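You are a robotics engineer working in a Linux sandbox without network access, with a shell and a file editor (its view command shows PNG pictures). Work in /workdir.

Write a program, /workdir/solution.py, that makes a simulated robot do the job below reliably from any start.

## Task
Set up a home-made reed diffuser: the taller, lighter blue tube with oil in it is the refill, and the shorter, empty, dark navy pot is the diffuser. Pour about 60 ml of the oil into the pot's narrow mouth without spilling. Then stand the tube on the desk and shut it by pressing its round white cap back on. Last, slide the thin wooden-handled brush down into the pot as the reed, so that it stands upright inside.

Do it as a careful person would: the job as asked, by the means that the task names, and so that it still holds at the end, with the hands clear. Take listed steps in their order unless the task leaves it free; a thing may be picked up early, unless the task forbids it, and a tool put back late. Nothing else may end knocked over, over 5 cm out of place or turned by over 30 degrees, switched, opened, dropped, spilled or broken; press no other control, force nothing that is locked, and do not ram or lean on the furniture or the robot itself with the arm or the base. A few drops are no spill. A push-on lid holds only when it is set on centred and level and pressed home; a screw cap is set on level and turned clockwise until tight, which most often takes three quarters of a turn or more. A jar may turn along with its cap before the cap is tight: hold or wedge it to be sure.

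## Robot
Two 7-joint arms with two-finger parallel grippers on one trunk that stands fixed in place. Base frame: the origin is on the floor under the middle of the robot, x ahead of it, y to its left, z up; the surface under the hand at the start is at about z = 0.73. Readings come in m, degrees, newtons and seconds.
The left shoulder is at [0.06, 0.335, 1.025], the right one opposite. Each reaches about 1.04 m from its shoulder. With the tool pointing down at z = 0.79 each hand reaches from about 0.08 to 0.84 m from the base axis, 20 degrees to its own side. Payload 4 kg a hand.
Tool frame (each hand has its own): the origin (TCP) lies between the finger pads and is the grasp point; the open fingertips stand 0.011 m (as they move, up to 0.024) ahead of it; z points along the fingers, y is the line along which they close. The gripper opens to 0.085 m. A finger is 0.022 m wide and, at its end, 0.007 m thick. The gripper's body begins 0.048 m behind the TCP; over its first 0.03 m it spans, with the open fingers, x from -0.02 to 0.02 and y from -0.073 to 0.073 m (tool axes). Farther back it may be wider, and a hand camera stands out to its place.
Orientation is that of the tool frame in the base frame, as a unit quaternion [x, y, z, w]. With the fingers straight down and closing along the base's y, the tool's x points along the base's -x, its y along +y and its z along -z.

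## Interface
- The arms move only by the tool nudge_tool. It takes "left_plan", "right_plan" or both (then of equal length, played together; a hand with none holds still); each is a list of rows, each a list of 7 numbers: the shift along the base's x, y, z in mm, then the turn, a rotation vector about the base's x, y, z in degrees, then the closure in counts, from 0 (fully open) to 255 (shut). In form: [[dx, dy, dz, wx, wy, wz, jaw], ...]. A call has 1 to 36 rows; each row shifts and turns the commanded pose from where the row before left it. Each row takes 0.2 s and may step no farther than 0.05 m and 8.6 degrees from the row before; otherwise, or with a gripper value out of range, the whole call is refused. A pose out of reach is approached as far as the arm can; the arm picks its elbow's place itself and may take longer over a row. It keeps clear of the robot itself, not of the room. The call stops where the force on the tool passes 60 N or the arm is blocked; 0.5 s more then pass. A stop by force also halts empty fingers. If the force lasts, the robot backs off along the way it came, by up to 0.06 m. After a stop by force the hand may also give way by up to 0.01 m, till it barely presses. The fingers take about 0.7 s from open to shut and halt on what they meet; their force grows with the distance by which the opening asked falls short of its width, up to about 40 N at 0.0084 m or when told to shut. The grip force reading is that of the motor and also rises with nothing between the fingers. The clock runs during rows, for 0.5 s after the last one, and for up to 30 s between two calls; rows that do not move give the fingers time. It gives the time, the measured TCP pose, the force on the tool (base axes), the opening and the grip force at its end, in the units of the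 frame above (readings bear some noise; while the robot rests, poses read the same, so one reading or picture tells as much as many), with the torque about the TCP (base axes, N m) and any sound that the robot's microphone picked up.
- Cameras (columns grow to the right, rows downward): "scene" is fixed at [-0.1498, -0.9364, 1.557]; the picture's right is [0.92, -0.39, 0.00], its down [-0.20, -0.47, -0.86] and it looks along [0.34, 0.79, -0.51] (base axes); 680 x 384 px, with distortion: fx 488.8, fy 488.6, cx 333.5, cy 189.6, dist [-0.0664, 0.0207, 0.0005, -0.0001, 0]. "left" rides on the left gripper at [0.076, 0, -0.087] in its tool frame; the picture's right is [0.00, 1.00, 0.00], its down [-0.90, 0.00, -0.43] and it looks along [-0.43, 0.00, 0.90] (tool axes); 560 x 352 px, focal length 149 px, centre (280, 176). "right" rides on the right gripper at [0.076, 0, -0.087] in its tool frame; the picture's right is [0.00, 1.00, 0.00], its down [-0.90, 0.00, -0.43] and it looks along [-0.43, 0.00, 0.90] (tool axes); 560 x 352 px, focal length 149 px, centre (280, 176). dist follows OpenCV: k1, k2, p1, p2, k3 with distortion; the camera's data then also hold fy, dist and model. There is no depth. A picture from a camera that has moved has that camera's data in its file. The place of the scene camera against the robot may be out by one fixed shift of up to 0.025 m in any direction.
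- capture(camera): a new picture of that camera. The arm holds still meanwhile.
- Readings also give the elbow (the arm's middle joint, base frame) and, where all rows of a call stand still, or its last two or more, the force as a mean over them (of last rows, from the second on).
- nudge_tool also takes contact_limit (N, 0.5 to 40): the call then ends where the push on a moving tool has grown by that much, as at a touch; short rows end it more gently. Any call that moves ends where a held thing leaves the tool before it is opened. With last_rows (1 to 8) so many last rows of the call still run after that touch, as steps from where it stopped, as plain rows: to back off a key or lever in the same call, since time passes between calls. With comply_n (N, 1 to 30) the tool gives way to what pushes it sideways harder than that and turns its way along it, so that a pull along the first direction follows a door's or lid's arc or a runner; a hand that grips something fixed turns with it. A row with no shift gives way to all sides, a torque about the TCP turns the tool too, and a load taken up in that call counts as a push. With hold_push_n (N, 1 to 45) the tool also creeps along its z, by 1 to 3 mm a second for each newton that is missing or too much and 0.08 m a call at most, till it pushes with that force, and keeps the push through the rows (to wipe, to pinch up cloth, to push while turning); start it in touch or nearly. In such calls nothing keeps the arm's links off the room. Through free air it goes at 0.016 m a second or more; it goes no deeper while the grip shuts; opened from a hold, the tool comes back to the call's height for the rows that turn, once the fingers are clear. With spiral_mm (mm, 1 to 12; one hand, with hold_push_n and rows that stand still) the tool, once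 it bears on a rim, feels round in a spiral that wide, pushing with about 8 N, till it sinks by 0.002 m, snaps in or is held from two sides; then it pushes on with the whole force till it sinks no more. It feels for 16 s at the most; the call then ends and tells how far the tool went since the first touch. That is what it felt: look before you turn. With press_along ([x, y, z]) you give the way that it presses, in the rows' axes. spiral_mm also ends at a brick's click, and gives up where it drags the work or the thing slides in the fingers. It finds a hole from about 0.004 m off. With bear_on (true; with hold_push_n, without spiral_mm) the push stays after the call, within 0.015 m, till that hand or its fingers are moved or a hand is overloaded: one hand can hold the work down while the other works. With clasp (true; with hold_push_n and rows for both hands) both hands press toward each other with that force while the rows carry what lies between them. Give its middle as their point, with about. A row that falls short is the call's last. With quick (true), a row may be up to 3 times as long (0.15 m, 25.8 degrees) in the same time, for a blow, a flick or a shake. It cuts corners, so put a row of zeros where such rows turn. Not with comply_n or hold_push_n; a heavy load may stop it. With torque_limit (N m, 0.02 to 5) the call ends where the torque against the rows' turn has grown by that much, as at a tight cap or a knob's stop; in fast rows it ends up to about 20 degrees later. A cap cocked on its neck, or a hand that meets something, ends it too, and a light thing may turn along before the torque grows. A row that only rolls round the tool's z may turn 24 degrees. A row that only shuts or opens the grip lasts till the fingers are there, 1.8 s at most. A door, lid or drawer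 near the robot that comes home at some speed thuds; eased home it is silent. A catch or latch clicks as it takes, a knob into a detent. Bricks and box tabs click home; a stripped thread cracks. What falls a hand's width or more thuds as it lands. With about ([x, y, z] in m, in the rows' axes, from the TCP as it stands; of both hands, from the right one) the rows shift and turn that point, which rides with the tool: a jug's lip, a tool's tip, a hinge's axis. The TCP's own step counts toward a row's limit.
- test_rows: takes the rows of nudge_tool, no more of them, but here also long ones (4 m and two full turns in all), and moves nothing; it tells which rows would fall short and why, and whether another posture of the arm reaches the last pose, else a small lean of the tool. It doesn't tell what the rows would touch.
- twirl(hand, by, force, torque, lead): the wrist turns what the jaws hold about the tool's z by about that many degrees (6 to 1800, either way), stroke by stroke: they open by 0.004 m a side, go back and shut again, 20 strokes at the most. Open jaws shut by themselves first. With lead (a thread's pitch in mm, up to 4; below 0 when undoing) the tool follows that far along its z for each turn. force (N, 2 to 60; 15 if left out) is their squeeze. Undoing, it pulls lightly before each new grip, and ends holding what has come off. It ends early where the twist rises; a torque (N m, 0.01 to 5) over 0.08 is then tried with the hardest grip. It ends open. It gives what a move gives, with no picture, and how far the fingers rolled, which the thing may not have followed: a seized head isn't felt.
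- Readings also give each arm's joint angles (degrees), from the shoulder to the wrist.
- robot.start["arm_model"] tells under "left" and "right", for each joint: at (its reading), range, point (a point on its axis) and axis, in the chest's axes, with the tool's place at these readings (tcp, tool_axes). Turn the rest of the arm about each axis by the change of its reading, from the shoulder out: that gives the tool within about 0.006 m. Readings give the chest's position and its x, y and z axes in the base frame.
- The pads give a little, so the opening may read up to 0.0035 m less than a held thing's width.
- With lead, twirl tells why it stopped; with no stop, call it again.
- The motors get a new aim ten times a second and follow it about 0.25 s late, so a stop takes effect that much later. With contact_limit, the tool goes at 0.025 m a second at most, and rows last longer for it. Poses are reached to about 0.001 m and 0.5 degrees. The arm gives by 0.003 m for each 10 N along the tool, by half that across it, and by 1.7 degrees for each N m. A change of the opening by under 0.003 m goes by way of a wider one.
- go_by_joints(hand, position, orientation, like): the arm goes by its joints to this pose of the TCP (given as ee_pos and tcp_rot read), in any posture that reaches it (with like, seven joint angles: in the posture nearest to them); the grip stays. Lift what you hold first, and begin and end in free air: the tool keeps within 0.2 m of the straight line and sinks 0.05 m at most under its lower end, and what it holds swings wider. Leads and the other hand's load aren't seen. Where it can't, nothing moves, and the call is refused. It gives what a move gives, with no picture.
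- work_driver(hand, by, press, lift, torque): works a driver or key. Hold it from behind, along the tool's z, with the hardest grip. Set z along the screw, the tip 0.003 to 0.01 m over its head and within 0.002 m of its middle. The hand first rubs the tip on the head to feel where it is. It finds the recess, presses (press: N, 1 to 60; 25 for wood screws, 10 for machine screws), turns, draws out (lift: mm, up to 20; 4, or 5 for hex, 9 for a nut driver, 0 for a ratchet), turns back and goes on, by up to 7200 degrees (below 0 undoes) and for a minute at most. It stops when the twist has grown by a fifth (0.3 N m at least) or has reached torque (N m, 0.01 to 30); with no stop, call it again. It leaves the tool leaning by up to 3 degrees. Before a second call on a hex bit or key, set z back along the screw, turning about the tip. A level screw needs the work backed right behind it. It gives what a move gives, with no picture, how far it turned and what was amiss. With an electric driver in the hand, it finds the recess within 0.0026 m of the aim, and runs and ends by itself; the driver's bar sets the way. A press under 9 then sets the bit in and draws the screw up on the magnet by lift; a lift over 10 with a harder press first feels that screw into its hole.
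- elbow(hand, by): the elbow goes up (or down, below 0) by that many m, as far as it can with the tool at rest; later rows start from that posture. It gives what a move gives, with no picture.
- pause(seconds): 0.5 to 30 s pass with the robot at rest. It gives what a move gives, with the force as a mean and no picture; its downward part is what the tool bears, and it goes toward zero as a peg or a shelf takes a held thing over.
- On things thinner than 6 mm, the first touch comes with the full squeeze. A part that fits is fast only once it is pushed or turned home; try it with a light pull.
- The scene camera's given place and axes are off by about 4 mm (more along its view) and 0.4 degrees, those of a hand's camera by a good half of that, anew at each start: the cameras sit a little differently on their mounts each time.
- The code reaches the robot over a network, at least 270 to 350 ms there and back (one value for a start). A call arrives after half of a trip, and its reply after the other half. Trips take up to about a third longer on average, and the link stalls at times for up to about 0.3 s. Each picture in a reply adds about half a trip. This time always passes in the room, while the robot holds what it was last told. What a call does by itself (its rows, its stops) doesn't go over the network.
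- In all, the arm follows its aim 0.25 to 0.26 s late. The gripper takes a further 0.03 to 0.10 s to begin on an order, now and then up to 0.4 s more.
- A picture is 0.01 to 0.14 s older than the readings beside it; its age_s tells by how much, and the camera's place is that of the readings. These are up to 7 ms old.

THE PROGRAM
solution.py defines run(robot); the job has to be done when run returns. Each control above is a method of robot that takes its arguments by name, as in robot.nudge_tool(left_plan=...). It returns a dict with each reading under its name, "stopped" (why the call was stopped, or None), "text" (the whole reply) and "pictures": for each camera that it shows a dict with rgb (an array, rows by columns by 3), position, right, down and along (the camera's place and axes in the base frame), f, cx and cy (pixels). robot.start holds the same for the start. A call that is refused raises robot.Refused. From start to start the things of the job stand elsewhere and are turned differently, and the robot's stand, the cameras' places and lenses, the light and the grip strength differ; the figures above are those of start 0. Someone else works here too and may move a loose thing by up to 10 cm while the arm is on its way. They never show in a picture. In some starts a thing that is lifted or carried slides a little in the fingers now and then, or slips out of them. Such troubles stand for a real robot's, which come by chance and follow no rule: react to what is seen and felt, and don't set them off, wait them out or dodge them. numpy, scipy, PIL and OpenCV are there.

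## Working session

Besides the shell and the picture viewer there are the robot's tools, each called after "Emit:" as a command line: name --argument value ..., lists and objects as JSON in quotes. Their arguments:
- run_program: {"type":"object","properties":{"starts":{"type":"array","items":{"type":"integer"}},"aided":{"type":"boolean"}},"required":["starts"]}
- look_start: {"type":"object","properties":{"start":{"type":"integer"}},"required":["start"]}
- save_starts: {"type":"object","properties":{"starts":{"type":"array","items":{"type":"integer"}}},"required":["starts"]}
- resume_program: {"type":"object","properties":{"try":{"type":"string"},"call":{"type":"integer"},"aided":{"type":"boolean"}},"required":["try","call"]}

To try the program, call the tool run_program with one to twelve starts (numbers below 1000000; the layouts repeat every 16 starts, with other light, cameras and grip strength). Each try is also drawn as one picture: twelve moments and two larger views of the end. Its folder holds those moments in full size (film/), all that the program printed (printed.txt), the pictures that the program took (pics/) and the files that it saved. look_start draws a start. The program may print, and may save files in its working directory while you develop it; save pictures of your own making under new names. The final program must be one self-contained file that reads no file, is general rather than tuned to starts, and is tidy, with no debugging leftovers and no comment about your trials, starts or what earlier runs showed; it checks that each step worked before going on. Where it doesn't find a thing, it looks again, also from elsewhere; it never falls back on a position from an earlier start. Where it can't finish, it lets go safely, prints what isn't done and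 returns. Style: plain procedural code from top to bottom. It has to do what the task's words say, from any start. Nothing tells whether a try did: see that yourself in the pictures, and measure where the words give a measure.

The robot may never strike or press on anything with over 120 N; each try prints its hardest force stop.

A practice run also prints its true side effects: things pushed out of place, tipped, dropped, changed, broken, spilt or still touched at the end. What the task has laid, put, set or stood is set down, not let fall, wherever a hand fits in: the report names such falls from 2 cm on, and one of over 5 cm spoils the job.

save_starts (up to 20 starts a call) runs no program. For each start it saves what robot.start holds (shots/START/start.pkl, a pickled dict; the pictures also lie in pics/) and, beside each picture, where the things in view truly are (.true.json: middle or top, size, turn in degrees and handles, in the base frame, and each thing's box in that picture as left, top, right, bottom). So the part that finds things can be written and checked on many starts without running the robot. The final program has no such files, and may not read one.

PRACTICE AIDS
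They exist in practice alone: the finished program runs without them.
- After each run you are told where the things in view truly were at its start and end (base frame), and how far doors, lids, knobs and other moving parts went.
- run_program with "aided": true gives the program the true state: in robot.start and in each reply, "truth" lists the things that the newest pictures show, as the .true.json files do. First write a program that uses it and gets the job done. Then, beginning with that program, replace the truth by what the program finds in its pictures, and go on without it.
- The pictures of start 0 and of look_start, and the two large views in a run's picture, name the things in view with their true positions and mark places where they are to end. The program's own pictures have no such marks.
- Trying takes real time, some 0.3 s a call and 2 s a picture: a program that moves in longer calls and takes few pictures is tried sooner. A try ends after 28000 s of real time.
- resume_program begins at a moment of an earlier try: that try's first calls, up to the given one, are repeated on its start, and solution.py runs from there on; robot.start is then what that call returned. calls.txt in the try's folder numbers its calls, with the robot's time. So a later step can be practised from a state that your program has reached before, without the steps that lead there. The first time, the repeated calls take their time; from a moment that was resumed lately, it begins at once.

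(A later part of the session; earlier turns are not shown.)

```bash
cd /workdir && ls && wc -l dev/p1.py dev/p2.py dev/p3.py dev/shim.py && cat dev/p1.py
```

```text
dev
dev_bak017
pics
runs
shots
solution.py
start0
  349 dev/p1.py
  266 dev/p2.py
  503 dev/p3.py
   52 dev/shim.py
 1170 total
"""Sets up a reed diffuser: pours 60 ml from the tube into the pot, caps the tube, stands the brush in the pot.

Everything is found with the two hand cameras. A pose of a hand is (x, y, z, heading, pitch): the fingers
close along a level line, the camera is on top or leads along the heading, and the tool points down by pitch.
"""
from types import SimpleNamespace

import cv2
import numpy as np
from scipy.ndimage import binary_dilation, binary_opening, distance_transform_edt, label, map_coordinates
from scipy.optimize import least_squares
from scipy.spatial.transform import Rotation

# The desk and the sizes of the things, in metres.
DESK = 0.73
RADIUS = {"tube": 0.0239, "pot": 0.0254, "cap": 0.0275}
HEIGHT = {"tube": 0.135, "pot": 0.110, "cap": 0.022}
BORE = {"tube": 0.021, "pot": 0.0225}
FLOOR = 0.006
BRUSH_HALF = 0.098
BRUSH_AXIS = 0.005
CAP_SEAT = 0.0075  # how far the cap sinks over the tube's rim

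# The least contrast of their edges in a picture, the desk being 1.
CONTRAST = {"tube": 0.08, "pot": 0.06, "cap": 0.04, "oil": 0.04}

# The robot.
SIDE = {"left": 1, "right": -1}
OPEN = 0.085
TRUNK = [(-0.05, 0, 0.05, 2), (0.06, 0.335, 0.06, 2), (0.06, -0.335, 0.06, 2)]  # x, y, radius, height

# How the job is done. Heights count from the desk, angles are in degrees.
DOSE = 60  # ml
CLING = 2  # ml that stay in the tube above the level of its lip
ATTEMPTS = 8  # at each step
VIEWPOINTS = [(0.36, 0.17, 0), (0.54, 0.3, 0), (0.33, 0.42, 30), (0.52, 0.16, 30)]  # x, y, heading of the left hand
HIGH = 0.37  # where the arms swing freely
TURNING = 0.32  # where the brush is turned upright
CLEAR = 0.195  # where the fingers pass over all things
CARRY = 0.047  # the tube's foot while it is carried
TUBE_GRIP = 0.062  # below its rim
TUBE_PITCH = 30
BRUSH_GRIP = 0.04  # from its middle toward the bristles
REED_LEAN = 4.5  # just enough to rest against the pot's rim

# For each thing that is taken: the opening of the fingers before, the widths that they may read on it,
# how far it may slide and turn in them, and how high it is lifted to be brought back.
OPENING = {"tube": OPEN, "cap": 0.075, "brush": 0.039}
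WIDTHS = {"tube": (0.042, 0.052), "cap": (0.05, 0.06), "brush": (0.006, 0.022)}
PLAY = {"tube": (0.02, 15), "cap": (0.009, 8), "brush": (0.012, 8)}
LIFT = {"tube": CARRY, "cap": CLEAR - 0.025, "brush": TURNING - 0.025}

# The grid of the map of clutter.
CORNER = np.array([0.15, -0.6, DESK])
CELL = 0.01

UP = np.array([0.0, 0.0, 1.0])


class Trouble(Exception):
    """A step did not work out and has to be begun again."""


# ---------------------------------------------------------------- geometry

def level(heading):
    """The level unit vector(s) along a heading in degrees."""
    angle = np.radians(heading)
    return np.stack([np.cos(angle), np.sin(angle), np.zeros_like(angle)], -1)


def above(place, height):
    """The point(s) so high over a place on the desk."""
    xy = np.asarray(place, float)[..., :2]
    return np.concatenate([xy, np.full_like(xy[..., :1], DESK + height)], -1)


def unit(vector):
    return vector / np.maximum(np.linalg.norm(vector, axis=-1, keepdims=True), 1e-12)


def grid(*axes):
    """All combinations of the given values, one to a row."""
    return np.stack(np.meshgrid(*axes, indexing="ij"), -1).reshape(-1, len(axes))


def span(half, step):
    return np.arange(-half, half + step / 2, step)


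def spokes(count):
    """Level unit vectors all round."""
    return level(np.arange(count) * 360 / count)


def tool_axes(poses):
    """The tool's axes, as columns, at each pose."""
    ahead, pitch = level(poses[..., 3]), np.radians(poses[..., 4:])
    x, z = ahead * np.sin(pitch) + UP * np.cos(pitch), ahead * np.cos(pitch) - UP * np.sin(pitch)
    return np.stack([x, np.cross(z, x), z], -1)


def pose_for(point, heading, pitch, offset=(0, 0, 0)):
    """The pose at which what lies at offset from the TCP (tool axes) comes to the point."""
    pose = np.r_[point, heading, pitch]
    return shifted(pose, -tool_axes(pose) @ offset)


def shifted(pose, shift):
    return np.r_[pose[:3] + shift, pose[3:]]


def at_height(pose, height):
    return np.r_[above(pose, height), pose[3:]]


def along_path(path, marks, stations):
    """The poses at the stations on a path whose own poses lie at the marks."""
    return np.stack([np.interp(stations, marks, column) for column in np.transpose(path)], -1)


# ---------------------------------------------------------------- pictures

def bare_desk(grey, white):
    """Where a picture shows the desk itself: white, smooth and part of a wide area."""
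    slope = np.hypot(*np.gradient(np.log(cv2.GaussianBlur(grey, (0, 0), 0.8) + 0.02)))
    smooth = binary_opening(white & (slope < 0.03), iterations=2)
    areas = label(smooth)[0]
    wide = smooth & (np.bincount(areas.ravel())[areas] > 1500)
    return binary_dilation(wide, iterations=3, mask=white & (grey > 0.7))


def prepare(raw, tcp, tool):
    """A picture in colours relative to the white desk, with the camera's and the tool's pose."""
    rgb = raw["rgb"].astype(np.float32)
    upper = rgb[:len(rgb) * 4 // 7].reshape(-1, 3)
    light = upper.sum(1)
    low, high = np.percentile(light, [75, 90])
    rgb = cv2.GaussianBlur(rgb / np.median(upper[(light >= low) & (light <= high)], 0), (0, 0), 0.6)
    red, green, blue = np.moveaxis(rgb, 2, 0)
    warmth = (red - blue) / (red + blue + 0.1)
    grey = rgb.mean(2)
    neutral = (warmth > np.where(grey > 0.85, -0.06, -0.02)) & (warmth < 0.075)
    white = (grey > 0.5) & neutral & (np.abs(2 * green - red - blue) < 0.1)
    return SimpleNamespace(
        rgb=rgb, grey=grey, warmth=warmth, white=white * 1.0, bare=bare_desk(grey, white) * 1.0,
        blue=np.clip(-warmth / 0.08 - 0.4, 0, 1) * (grey < 0.8),
        dark=np.clip((0.78 - grey) / 0.2, 0, 1) * np.clip(1.5 - warmth / 0.03, 0, 1),
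        wood=np.clip(warmth / 0.07 - 0.6, 0, 1),
        ink=cv2.morphologyEx(grey, cv2.MORPH_BLACKHAT, np.ones((5, 5))),
        eye=np.array(raw["position"]), axes=np.array([raw["right"], raw["down"], raw["along"]]),
        f=raw["f"], centre=np.array([raw["cx"], raw["cy"]]) - 0.5, tcp=tcp, tool=tool)


def project(pic, points):
    seen = (points - pic.eye) @ pic.axes.T
    return seen[..., :2] / np.maximum(seen[..., 2:], 1e-4) * pic.f + pic.centre


def pixels(layer, uv):
    return map_coordinates(layer, [uv[..., 1], uv[..., 0]], order=1)


def sample(pic, layer, points):
    """What a layer of the picture shows at points of the room; 0 outside the picture."""
    return pixels(layer, project(pic, points))


# ---------------------------------------------------------------- measuring by outlines

def arc(radius, half=176):
    """Points and tangents of a level circle, within half degrees of straight ahead."""
    rays = level(np.linspace(-half, half, 44))
    return np.array([radius * rays, np.cross(UP, rays)])


def outline_of(name):
    """Points and tangents of the edges of the cap's top or of a vessel's rim."""
    if name == "cap":
        return arc(RADIUS[name])
    half = 120 if name == "pot" else 176
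    return np.concatenate([arc(RADIUS[name], half), arc(BORE[name], half)], 1)


def edges_near(pic, uv, normals, reach):
    """The strongest edge within reach (pixels) along each normal, and its contrast."""
    steps = span(reach, 0.125)
    line, half = uv[:, None] + normals[:, None] * steps[:, None], 0.75 * normals[:, None]
    contrast = np.linalg.norm([pixels(pic.rgb[..., c], line + half) - pixels(pic.rgb[..., c], line - half)
                               for c in range(3)], axis=0)
    peaks, middle = np.zeros_like(contrast), contrast[:, 1:-1]
    peaks[:, 1:-1] = middle * ((middle >= contrast[:, :-2]) & (middle >= contrast[:, 2:]))
    near = np.abs(steps - steps[peaks.argmax(1), None]) <= 1
    top = np.maximum(contrast - 0.85 * peaks.max(1, keepdims=True), 0) * near + 1e-9
    return uv + normals * (top @ steps / top.sum(1))[:, None], peaks.max(1)


def fit_outline(pic, outline, origin, axes, leeway, contrast):
    """Fits an outline that is expected at origin, in the given axes, to the edges in the picture.

    It may shift along the three axes and tip about the second (degrees) by about leeway. Returns
    these four values and the share of the outline that then lies on edges of the given contrast.
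    """
    def drawn(values, points=outline[0]):
        turn = Rotation.from_rotvec(values[..., 3:] * [0, 1, 0], degrees=True).as_matrix()
        return project(pic, origin + (values[..., None, :3] + points @ np.swapaxes(turn, -1, -2)) @ axes.T)

    def misses(values, edges, normals):
        return ((drawn(values) - edges) * normals).sum(1)

    def refined(values):
        for reach in (3, 2, 1.5):
            uv = drawn(values)
            normals = unit(drawn(values, outline[0] + 1e-4 * outline[1]) - uv)[:, ::-1] * [1, -1]
            edges, strengths = edges_near(pic, uv, normals, reach)
            weights = np.minimum(strengths / contrast, 1)
            values = least_squares(lambda v: np.r_[misses(v, edges, normals) * weights, 0.5 * v / leeway],
                                   values, x_scale=leeway, loss="cauchy", f_scale=reach / 4).x
        return values, np.mean(weights / (1 + (misses(values, edges, normals) / 0.8) ** 4))

    leeway = np.maximum(leeway, 1e-6)
    slopes = np.linalg.norm(np.gradient(pic.rgb, axis=(0, 1)), axis=(0, 3))
    edginess = cv2.GaussianBlur(np.tanh(slopes / 0.06), (0, 0), 1.0)
    counts = np.minimum(np.round(leeway / [0.0015, 0.0015, 0.002, 4]), 30).astype(int)
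    trials = grid(*(np.arange(-n, n + 1) * half / max(n, 1) for n, half in zip(counts, leeway)))
    marks = np.concatenate([pixels(edginess, drawn(part)).mean(1) for part in np.array_split(trials, 8)])
    return max((refined(values) for values in [np.zeros(4), *trials[np.argsort(-marks)[:3]]]), key=lambda fit: fit[1])


def level_axes(pic):
    """Ahead, left and up, as the hand that took the picture is headed."""
    ahead = unit(np.cross(UP, pic.tool[:, 1]))
    return np.column_stack([ahead, np.cross(UP, ahead), UP])


def measure_top(pic, name, guess):
    """The middle of the rim or top of a thing that stands on the desk, near the guess."""
    axes = level_axes(pic)
    values, support = fit_outline(pic, outline_of(name), guess, axes, (0.011, 0.011, 0.006, 0), CONTRAST[name])
    if support < 0.6 or np.any(np.abs(values[:3]) > [0.014, 0.014, 0.009]):
        raise Trouble(f"the {name} is not where it was")
    return guess + axes @ values[:3]


def measure_oil(pic, name, rim, axes):
    """How many ml an upright vessel holds, by where the oil meets its far wall; None if that is not clear."""
    middle = (HEIGHT[name] - FLOOR) / 2
    values, support = fit_outline(pic, arc(BORE[name], 70), rim - (middle + 0.005) * axes[:, 2], axes,
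                                  (0, 0, middle - 0.005, 0), CONTRAST["oil"])
    return 1e6 * np.pi * BORE[name] ** 2 * (middle - 0.005 + values[2]) if support > 0.6 else None


def fit_ferrule(pic, middle, axes):
    """Like fit_outline, for a brush that may have slid lengthwise: finds the grey between wood and bristles."""
    shifts = grid(span(0.02, 0.0005), span(0.003, 0.0015), [0.003])

    def warmth(first, last):
        points = shifts[:, None] + grid(np.arange(first, last), [0], [0]) / 1000
        return sample(pic, pic.warmth, middle + points @ axes.T).mean(1)

    marks = np.minimum(warmth(48, 56), warmth(74, 90)) - warmth(57, 73)
    return np.r_[shifts[marks.argmax(), 0], 0, 0, 0], marks.max() / 0.1


# ---------------------------------------------------------------- finding things on the desk

def vessel_scores(pic, name, places):
    """How much the picture looks as if the tube or the pot stood at each place."""
    radius, height = RADIUS[name], HEIGHT[name]
    foot = above(places, 0)[:, None]
    away = unit((foot - pic.eye) * [1, 1, 0]) * radius
    aside = np.cross(UP, away)
    axis = foot + np.linspace(0.1, 1, 6)[:, None] * height * UP
    top = axis[:, -1:]
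    inside = np.concatenate([axis + 0.7 * aside, axis - 0.7 * aside, top + 0.85 * radius * spokes(10),
                             foot - 0.6 * away], 1)
    outside = np.concatenate([axis[:, 1::2] + 1.5 * aside, axis[:, 1::2] - 1.5 * aside, top + 1.35 * away,
                              top + away + aside, top + away - aside, foot - 1.6 * away], 1)
    inside, outside = project(pic, inside), project(pic, outside)
    blueness = pixels(pic.blue, inside)
    red, green, blue = ((pixels(pic.rgb[..., c], inside) * blueness).sum(1) for c in range(3))
    hue = (green - red) / np.maximum(blue - red, 1e-6)
    fits = (hue > 0.2) & (hue < 0.75) if name == "tube" else np.abs(hue) < 0.2
    shape = sum(pixels(layer, inside).mean(1) - pixels(layer, outside).mean(1) for layer in (pic.blue, pic.dark))
    return shape / 2 * fits * np.minimum(blueness.mean(1) / 0.25, 1)


def cap_scores(pic, places):
    """How much each place looks like the cap: a printed white disc that is lighter than its edge."""
    top, ring = above(places, HEIGHT["cap"])[:, None], RADIUS["cap"] * spokes(20)
    inner, outer = sample(pic, pic.grey, top + 0.84 * ring), sample(pic, pic.grey, top + 1.13 * ring)
    edge = np.tanh((inner - outer) / (inner + 0.01) / 0.05).mean(1)
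    white = sample(pic, pic.white, top + 0.8 * ring).mean(1)
    around = sample(pic, pic.white, top + 2.2 * ring).mean(1)
    middle = top + np.vstack([0.15 * ring[::4], 0.35 * ring[::2]])
    ink = sample(pic, pic.ink, middle).mean(1) - np.median(sample(pic, pic.ink, top + 0.7 * ring[::2]), 1)
    return edge * white * np.minimum(around / 0.55, 1) * np.clip(0.4 + ink / 0.02, 0.3, 1)


def brush_scores(pic, places):
    """How much each (x, y, heading of the bristles) looks like the brush: a wooden strip, a ferrule, dark bristles."""
    middle = above(places, BRUSH_AXIS)[:, None]
    along, aside = level(places[:, 2])[:, None], level(places[:, 2] + 90)[:, None]

    def mean(layer, stations, offsets):
        steps = grid(stations, offsets) / 1000
        return sample(pic, layer, middle + steps[:, :1] * along + steps[:, 1:] * aside).mean(1)

    handle = np.linspace(-92, 50, 10)
    wood = mean(pic.wood, handle, [-2.5, 2.5]) - mean(pic.wood, handle, [-13, 13])
    desk = np.minimum(mean(pic.white, handle[::2], [-22, 22]) / 0.7, 1)
    tip = mean(pic.wood, [-95, -90], [0]) - mean(pic.wood, [-101, -106], [0])
    ferrule = mean(pic.wood, [46, 52], [-3, 3]) - mean(pic.wood, [59, 65], [-3, 3])
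    bristles = mean(pic.grey, [80, 90], [-17, 17]) - mean(pic.grey, [78, 86, 94], [-5, 5])
    return desk * wood * (0.5 + 0.15 * tip + 0.15 * ferrule + 0.2 * np.tanh(bristles / 0.2))


def scores(pics, name, places):
    """The score of each place in the two pictures that show the thing best."""
    marks = [brush_scores(pic, places) if name == "brush" else cap_scores(pic, places) if name == "cap"
             else vessel_scores(pic, name, places) for pic in pics]
    return np.sort(marks, 0)[-2:].mean(0)


def likely_places(pic, name, places):
    """Those of the places that have about the thing's colour; for the brush, each with all headings."""
    if name == "brush":
        points = above(places, BRUSH_AXIS)
        around = sample(pic, pic.white, points[:, None] + 0.024 * spokes(8)).mean(1)
        places = places[np.argsort(-sample(pic, pic.wood, points) * (around > 0.55))[:500]]
        return np.c_[np.repeat(places, 60, 0), np.tile(np.arange(0, 360, 6), len(places))]
    layer, height = (pic.white, HEIGHT[name]) if name == "cap" else (pic.blue, 0.9 * HEIGHT[name])
    share = sample(pic, layer, above(places, height)[:, None] + 0.8 * RADIUS[name] * spokes(4)).mean(1)
    return places[share >= (0.7 if name == "cap" else 0.2) * share.max()]


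def search(pics, name, middle=(0.48, 0.0), half=(0.32, 0.6)):
    """The best place for a thing within a rectangle of the desk, and its score (1 at best)."""
    field = grid(span(half[0], 0.004), span(half[1], 0.004)) + middle[:2]
    leads = []
    for pic in pics:
        places = likely_places(pic, name, field)
        leads.extend(places[np.argsort(-scores([pic], name, places))[:12]])
    nudges = grid(span(0.004, 0.002), span(0.004, 0.002), *([span(3, 1.5)] if name == "brush" else []))
    for size in (1, 0.5, 0.25):
        places = np.vstack([lead + size * nudges for lead in leads])
        marks = scores(pics, name, places)
        leads = places[np.argsort(-marks)[:2]]
    return leads[0], marks.max()
```

```bash
cd /workdir && cat dev/p2.py
```

```text
# ---------------------------------------------------------------- moving the hand at work

def order(job, control, **arguments):
    """Calls one of the robot's controls and keeps its readings. Tells whether the call was stopped."""
    try:
        job.now = getattr(job.robot, control)(**arguments)
    except job.robot.Refused as refusal:
        raise Trouble(f"the robot refused a move ({refusal})") from None
    job.heard += str(job.now.get("heard", ""))
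    return job.now["stopped"]


def reading(job, name):
    return np.array(job.now[f"{job.hand}_{name}"])


def tool_now(job):
    return Rotation.from_quat(reading(job, "tcp_rot")).as_matrix()


def pose_now(job):
    _, y, z = tool_now(job).T
    ahead = np.cross(UP, y)
    return np.r_[reading(job, "ee_pos"), np.degrees([np.arctan2(ahead[1], ahead[0]), np.arctan2(-z[2], z @ ahead)])]


def look(job):
    raw = job.robot.capture(camera=job.hand)["pictures"][job.hand]
    return prepare(raw, reading(job, "ee_pos"), tool_now(job))


def plan_through(job, poses):
    """The argument of nudge_tool that leads through the poses, a row for each.

    A turn within the play of the joints is left out, as it would only shake the tool.
    """
    shifts = np.diff([reading(job, "ee_pos"), *poses[:, :3]], axis=0) * 1000
    tools = Rotation.from_matrix([tool_now(job), *tool_axes(poses)])
    turns = (tools[1:] * tools[:-1].inv()).as_rotvec(degrees=True)
    turns *= np.linalg.norm(turns, axis=1).sum() > 0.6
    return {f"{job.hand}_plan": [[*row, job.jaw[job.hand]] for row in np.c_[shifts, turns].tolist()]}


def glide(job, path, speed, turning, **limits):
    """Eases through the poses at about speed (m/s) and turning (degrees/s). Tells whether it was stopped."""
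    path = np.array([pose_now(job), *path])
    path[:, 3] = np.unwrap(path[:, 3], period=360)
    legs = np.diff(path, axis=0)
    seconds = np.maximum(np.linalg.norm(legs[:, :3], axis=1) / speed, np.linalg.norm(legs[:, 3:], axis=1) / turning)
    marks = np.r_[0, np.cumsum(seconds + 1e-6)]
    calls = int(np.ceil(marks[-1] / 6.8))
    share = np.linspace(0, 1, int(np.ceil(marks[-1] / calls / 0.2)) + 2)[1:]
    for call in range(calls):
        stations = (call + share ** 2 * (3 - 2 * share)) * marks[-1] / calls
        if order(job, "nudge_tool", **plan_through(job, along_path(path, marks, stations)), **limits):
            return True
    return False


def shortfall(job, pose):
    return pose[:3] - reading(job, "ee_pos")


def move(job, *path, speed=0.12, turning=25, **limits):
    """Follows the poses, and makes sure of the last."""
    for poses in (path, path[-1:]):
        if glide(job, poses, speed, turning, **limits):
            raise Trouble(f"a move was {job.now['stopped']}")
        if np.linalg.norm(shortfall(job, path[-1])) < 0.006:
            return
    raise Trouble("the arm fell short of its aim")


def creep(job, *path):
    """Moves among the things, slowly enough to stop at a touch."""
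    move(job, *path, speed=0.03, turning=12, contact_limit=1.0)


def feel(job, pose, speed, force=3):
    """Moves toward the pose until something is touched. Tells whether it was."""
    return glide(job, [pose], speed, 12, contact_limit=force)


def set_jaw(job, opening):
    job.jaw[job.hand] = round(255 * (1 - opening / OPEN))
    order(job, "nudge_tool", **{f"{job.hand}_plan": [[0] * 6 + [job.jaw[job.hand]]] * 3})


def swing_to(job, pose, angles=(0, 20, 0, 80, 0, 80, 0)):
    """Goes by the joints to a pose high over the desk, in the posture nearest to the angles."""
    pose = np.array(pose, float)
    if order(job, "go_by_joints", hand=job.hand, position=pose[:3].tolist(), like=[float(a) for a in angles],
             orientation=Rotation.from_matrix(tool_axes(pose)).as_quat().tolist()):
        raise Trouble(f"a move was stopped ({job.now['stopped']})")


# ---------------------------------------------------------------- looking over the desk

def survey(job, *needed):
    """Finds the things with both hand cameras, from further viewpoints if need be, and maps the clutter."""
    job.views, found = [], set()
    for x, y, heading in VIEWPOINTS:
        for job.hand in sorted(SIDE, key=lambda hand: SIDE[hand] * job.now[f"{hand}_ee_pos"][1]):
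            swing_to(job, (x, SIDE[job.hand] * y, DESK + HIGH, SIDE[job.hand] * heading, 90))
            job.views.append(look(job))
        if len(job.views) < 4:
            continue
        for name in job.loose:
            place, score = search(job.views, name)
            if score > 0.5:
                job.places[name] = place
                found.add(name)
        if found.issuperset(needed):
            job.clutter = clutter_distances(job)
            return
    raise Trouble(f"the {' and the '.join(sorted(set(needed) - found))} could not be found")


def look_again(job, name):
    """Finds a thing anew from close by, as someone may have moved it. Returns the picture."""
    pic = look(job)
    place, score = search([pic], name, job.places[name], (0.04, 0.04))
    if score < 0.45 or np.linalg.norm(place[:2] - job.places[name][:2]) > 0.015:
        raise Trouble(f"the {name} is not where it was")
    job.places[name] = place
    return pic


def posts(job, names):
    """Upright cylinders (x, y, radius, height) that cover the named things."""
    cover = []
    for name in job.places.keys() & names:
        place = job.places[name]
        if name == "brush":
            cover += [(*(place + step * level(place[2]))[:2], 0.011, 0.01) for step in span(0.09, 0.015)]
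        else:
            cover.append((*place, RADIUS["cap"], HEIGHT[name] + 0.015 * (name == "tube")))
    return cover


def distances(points, cylinders):
    """How far each point is from the nearest cylinder."""
    nearest = np.full(points.shape[:-1], np.inf)
    for x, y, radius, height in cylinders:
        out, over = np.hypot(points[..., 0] - x, points[..., 1] - y) - radius, points[..., 2] - DESK - height
        nearest = np.minimum(nearest, np.where((out > 0) & (over > 0), np.hypot(out, over), np.maximum(out, over)))
    return nearest


def seen_empty(job, points):
    """Whether a picture of the survey shows the bare desk through each point; well above it, anything as pale."""
    low = points[..., 2] < DESK + 0.035
    return np.max([np.where(low, sample(pic, pic.bare, points), sample(pic, pic.white, points))
                   for pic in job.views], 0) > 0.5


def bare_share(job, spots):
    """How much of the ground round each spot is bare desk, but for the tube."""
    feet = above(spots, 0)[..., None, :] + 0.036 * spokes(16)
    return (seen_empty(job, feet) | (np.linalg.norm(feet[..., :2] - job.places["tube"], axis=-1) < 0.034)).mean(-1)


def clutter_distances(job):
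    """For each cell of the space over the desk, how far it is from anything that is not a thing of the job."""
    cells = CORNER + CELL * np.moveaxis(np.indices((70, 120, 30)), 0, -1)
    empty = seen_empty(job, cells)
    past_edge = np.cumsum(empty[..., :1], 0) > 2
    filled = np.logical_and.accumulate(~empty, 2) & past_edge
    filled &= (cells[..., 2] < DESK + 0.15) | (cells[..., 0] > 0.72)
    filled &= distances(cells[..., :1, :], posts(job, job.places)) > 0.03
    return distance_transform_edt(~filled) * CELL


# ---------------------------------------------------------------- choosing a hand and a way

def hand_balls(opening):
    """Balls (x, y, z, radius in the tool frame) that cover the fingers, the camera, the hand and the wrist."""
    half = opening / 2
    paired = [(0, half + 0.004, 0.008, 0.012), (0, half + 0.01, -0.02, 0.015), (0, half + 0.013, -0.045, 0.02),
              (0, 0.045, -0.075, 0.026), (0.081, 0.01, -0.097, 0.021), (0.06, 0.025, -0.18, 0.03)]
    middle = [(0, 0, -0.08, 0.03), (0, 0, -0.11, 0.04), (-0.04, 0, -0.1, 0.032), (0, 0, -0.15, 0.047),
              (0, 0, -0.2, 0.048), (0, 0, -0.25, 0.048), (0, 0, -0.31, 0.06)]
    return np.vstack([paired, np.multiply(paired, [1, -1, 1, 1]), middle])


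def crowding(job, path, balls, handled):
    """A cost that grows as the balls, led along the path, come near anything but the handled things."""
    poses = along_path(path, range(len(path)), np.arange(0, len(path) - 0.99, 0.1))
    centres = poses[:, None, :3] + balls[:, :3] @ np.swapaxes(tool_axes(poses), 1, 2)
    things = distances(centres, TRUNK + posts(job, job.places.keys() - handled))
    desk = np.where(balls[:, 2] < -0.07, centres[..., 2] - DESK, 1)
    clutter = map_coordinates(job.clutter, np.moveaxis((centres - CORNER) / CELL, 2, 0), order=1, mode="nearest")
    rooms = [(gap - balls[:, 3]).min() for gap in (things, desk, clutter)]
    return float(np.dot([20, 20, 5], np.exp(-np.array(rooms) / [0.006, 0.008, 0.012])))


def arm_at(job, hand, angles):
    """For each row of joint angles: the TCP, the tool's axes, and a point on each joint and its axis."""
    model = job.arms[hand]
    turn = np.tile(np.transpose(job.now["chest axes"]), (len(angles), 1, 1))
    shift, points, axes = np.array(job.now["chest position"]), [], []
    for point, axis, change in zip(model["point"], unit(np.array(model["axis"])), (angles - model["at"]).T):
        points.append(shift + turn @ point)
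        axes.append(turn @ axis)
        turn = turn @ Rotation.from_rotvec(change[:, None] * axis, degrees=True).as_matrix()
        shift = points[-1] - turn @ point
    return shift + turn @ model["tcp"], turn @ np.transpose(model["tool_axes"]), np.stack(points, 1), np.stack(axes, 1)


def step_toward(job, hand, angles, poses):
    """The joint angles after the least motion toward the poses; also the miss and the elbow's height before it."""
    tcp, tool, points, axes = arm_at(job, hand, angles)
    miss = np.c_[poses[:, :3] - tcp, np.cross(tool, tool_axes(poses), axis=1).sum(2) / 2]
    levers = np.concatenate([np.cross(axes, tcp[:, None] - points), axes], 2)
    step = levers @ np.linalg.solve(np.swapaxes(levers, 1, 2) @ levers + 1e-4 * np.eye(6), miss[..., None])
    step = np.degrees(step[..., 0])
    step /= np.maximum(np.abs(step).max(1, keepdims=True) / 25, 1)
    return angles + step, np.linalg.norm(miss, axis=1), points[:, 3, 2]


def strain(job, hand, paths):
    """For each path, the best posture to begin it in, and a cost for how awkward it then is for the arm."""
    seeds = [(swivel, 20, swivel, 90, roll, 60, -roll) for swivel, roll in grid([-60, 0, 60], [-90, 0, 90])]
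    angles, tries = np.tile(seeds, (len(paths), 1)), np.repeat(paths, len(seeds), 0)
    for _ in range(20):
        angles = step_toward(job, hand, angles, tries[:, 0])[0]
    first = angles = (angles + 180) % 360 - 180
    low, high = np.transpose(job.arms[hand]["range"])
    worst, travel = np.zeros((2, len(tries)))
    for leg in range(paths.shape[1] - 1):
        for share in (0.17, 0.33, 0.5, 0.67, 0.83, 1, 1, 1):
            before = angles
            angles, miss, elbow = step_toward(job, hand, angles, (1 - share) * tries[:, leg] + share * tries[:, leg + 1])
            margin = np.maximum(np.minimum(angles - low, high - angles).min(1), -10)
            worst = np.maximum(worst, 10 * np.exp(-margin / 5) + np.exp((DESK + 0.35 - elbow) / 0.07))
            travel += np.linalg.norm(angles - before, axis=1)
        worst += 100 * (miss > 0.003)
    costs = (worst + travel / 500).reshape(len(paths), -1)
    return first.reshape(len(paths), -1, 7)[np.arange(len(paths)), costs.argmin(1)], costs.min(1)


def ranked(job, ways):
    """Each way with each hand as (cost, hand, first posture, way), the best first."""
    paths = np.array([way.path for way in ways])
    paths[..., 3] = np.unwrap(paths[..., 3], period=360)
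    return sorted(((cost + way.cost, hand, angles, way) for hand in SIDE
                   for angles, cost, way in zip(*strain(job, hand, paths), ways)), key=lambda choice: choice[0])


def set_out(job, ways):
    """Parks one arm and brings the other to the beginning of the best way that it can follow. Returns that way."""
    for cost, hand, angles, way in ranked(job, ways)[:8]:
        if cost > 60:
            break
        job.hand = "left" if hand == "right" else "right"
        swing_to(job, (0.4, SIDE[job.hand] * 0.58, DESK + HIGH, 0, 90))
        job.hand = hand
        try:
            swing_to(job, way.path[0], angles)
        except Trouble:
            continue
        if "every row is in reach" in job.robot.test_rows(**plan_through(job, np.array(way.path)))["text"]:
            return way
    raise Trouble("neither hand has a clear way")
```

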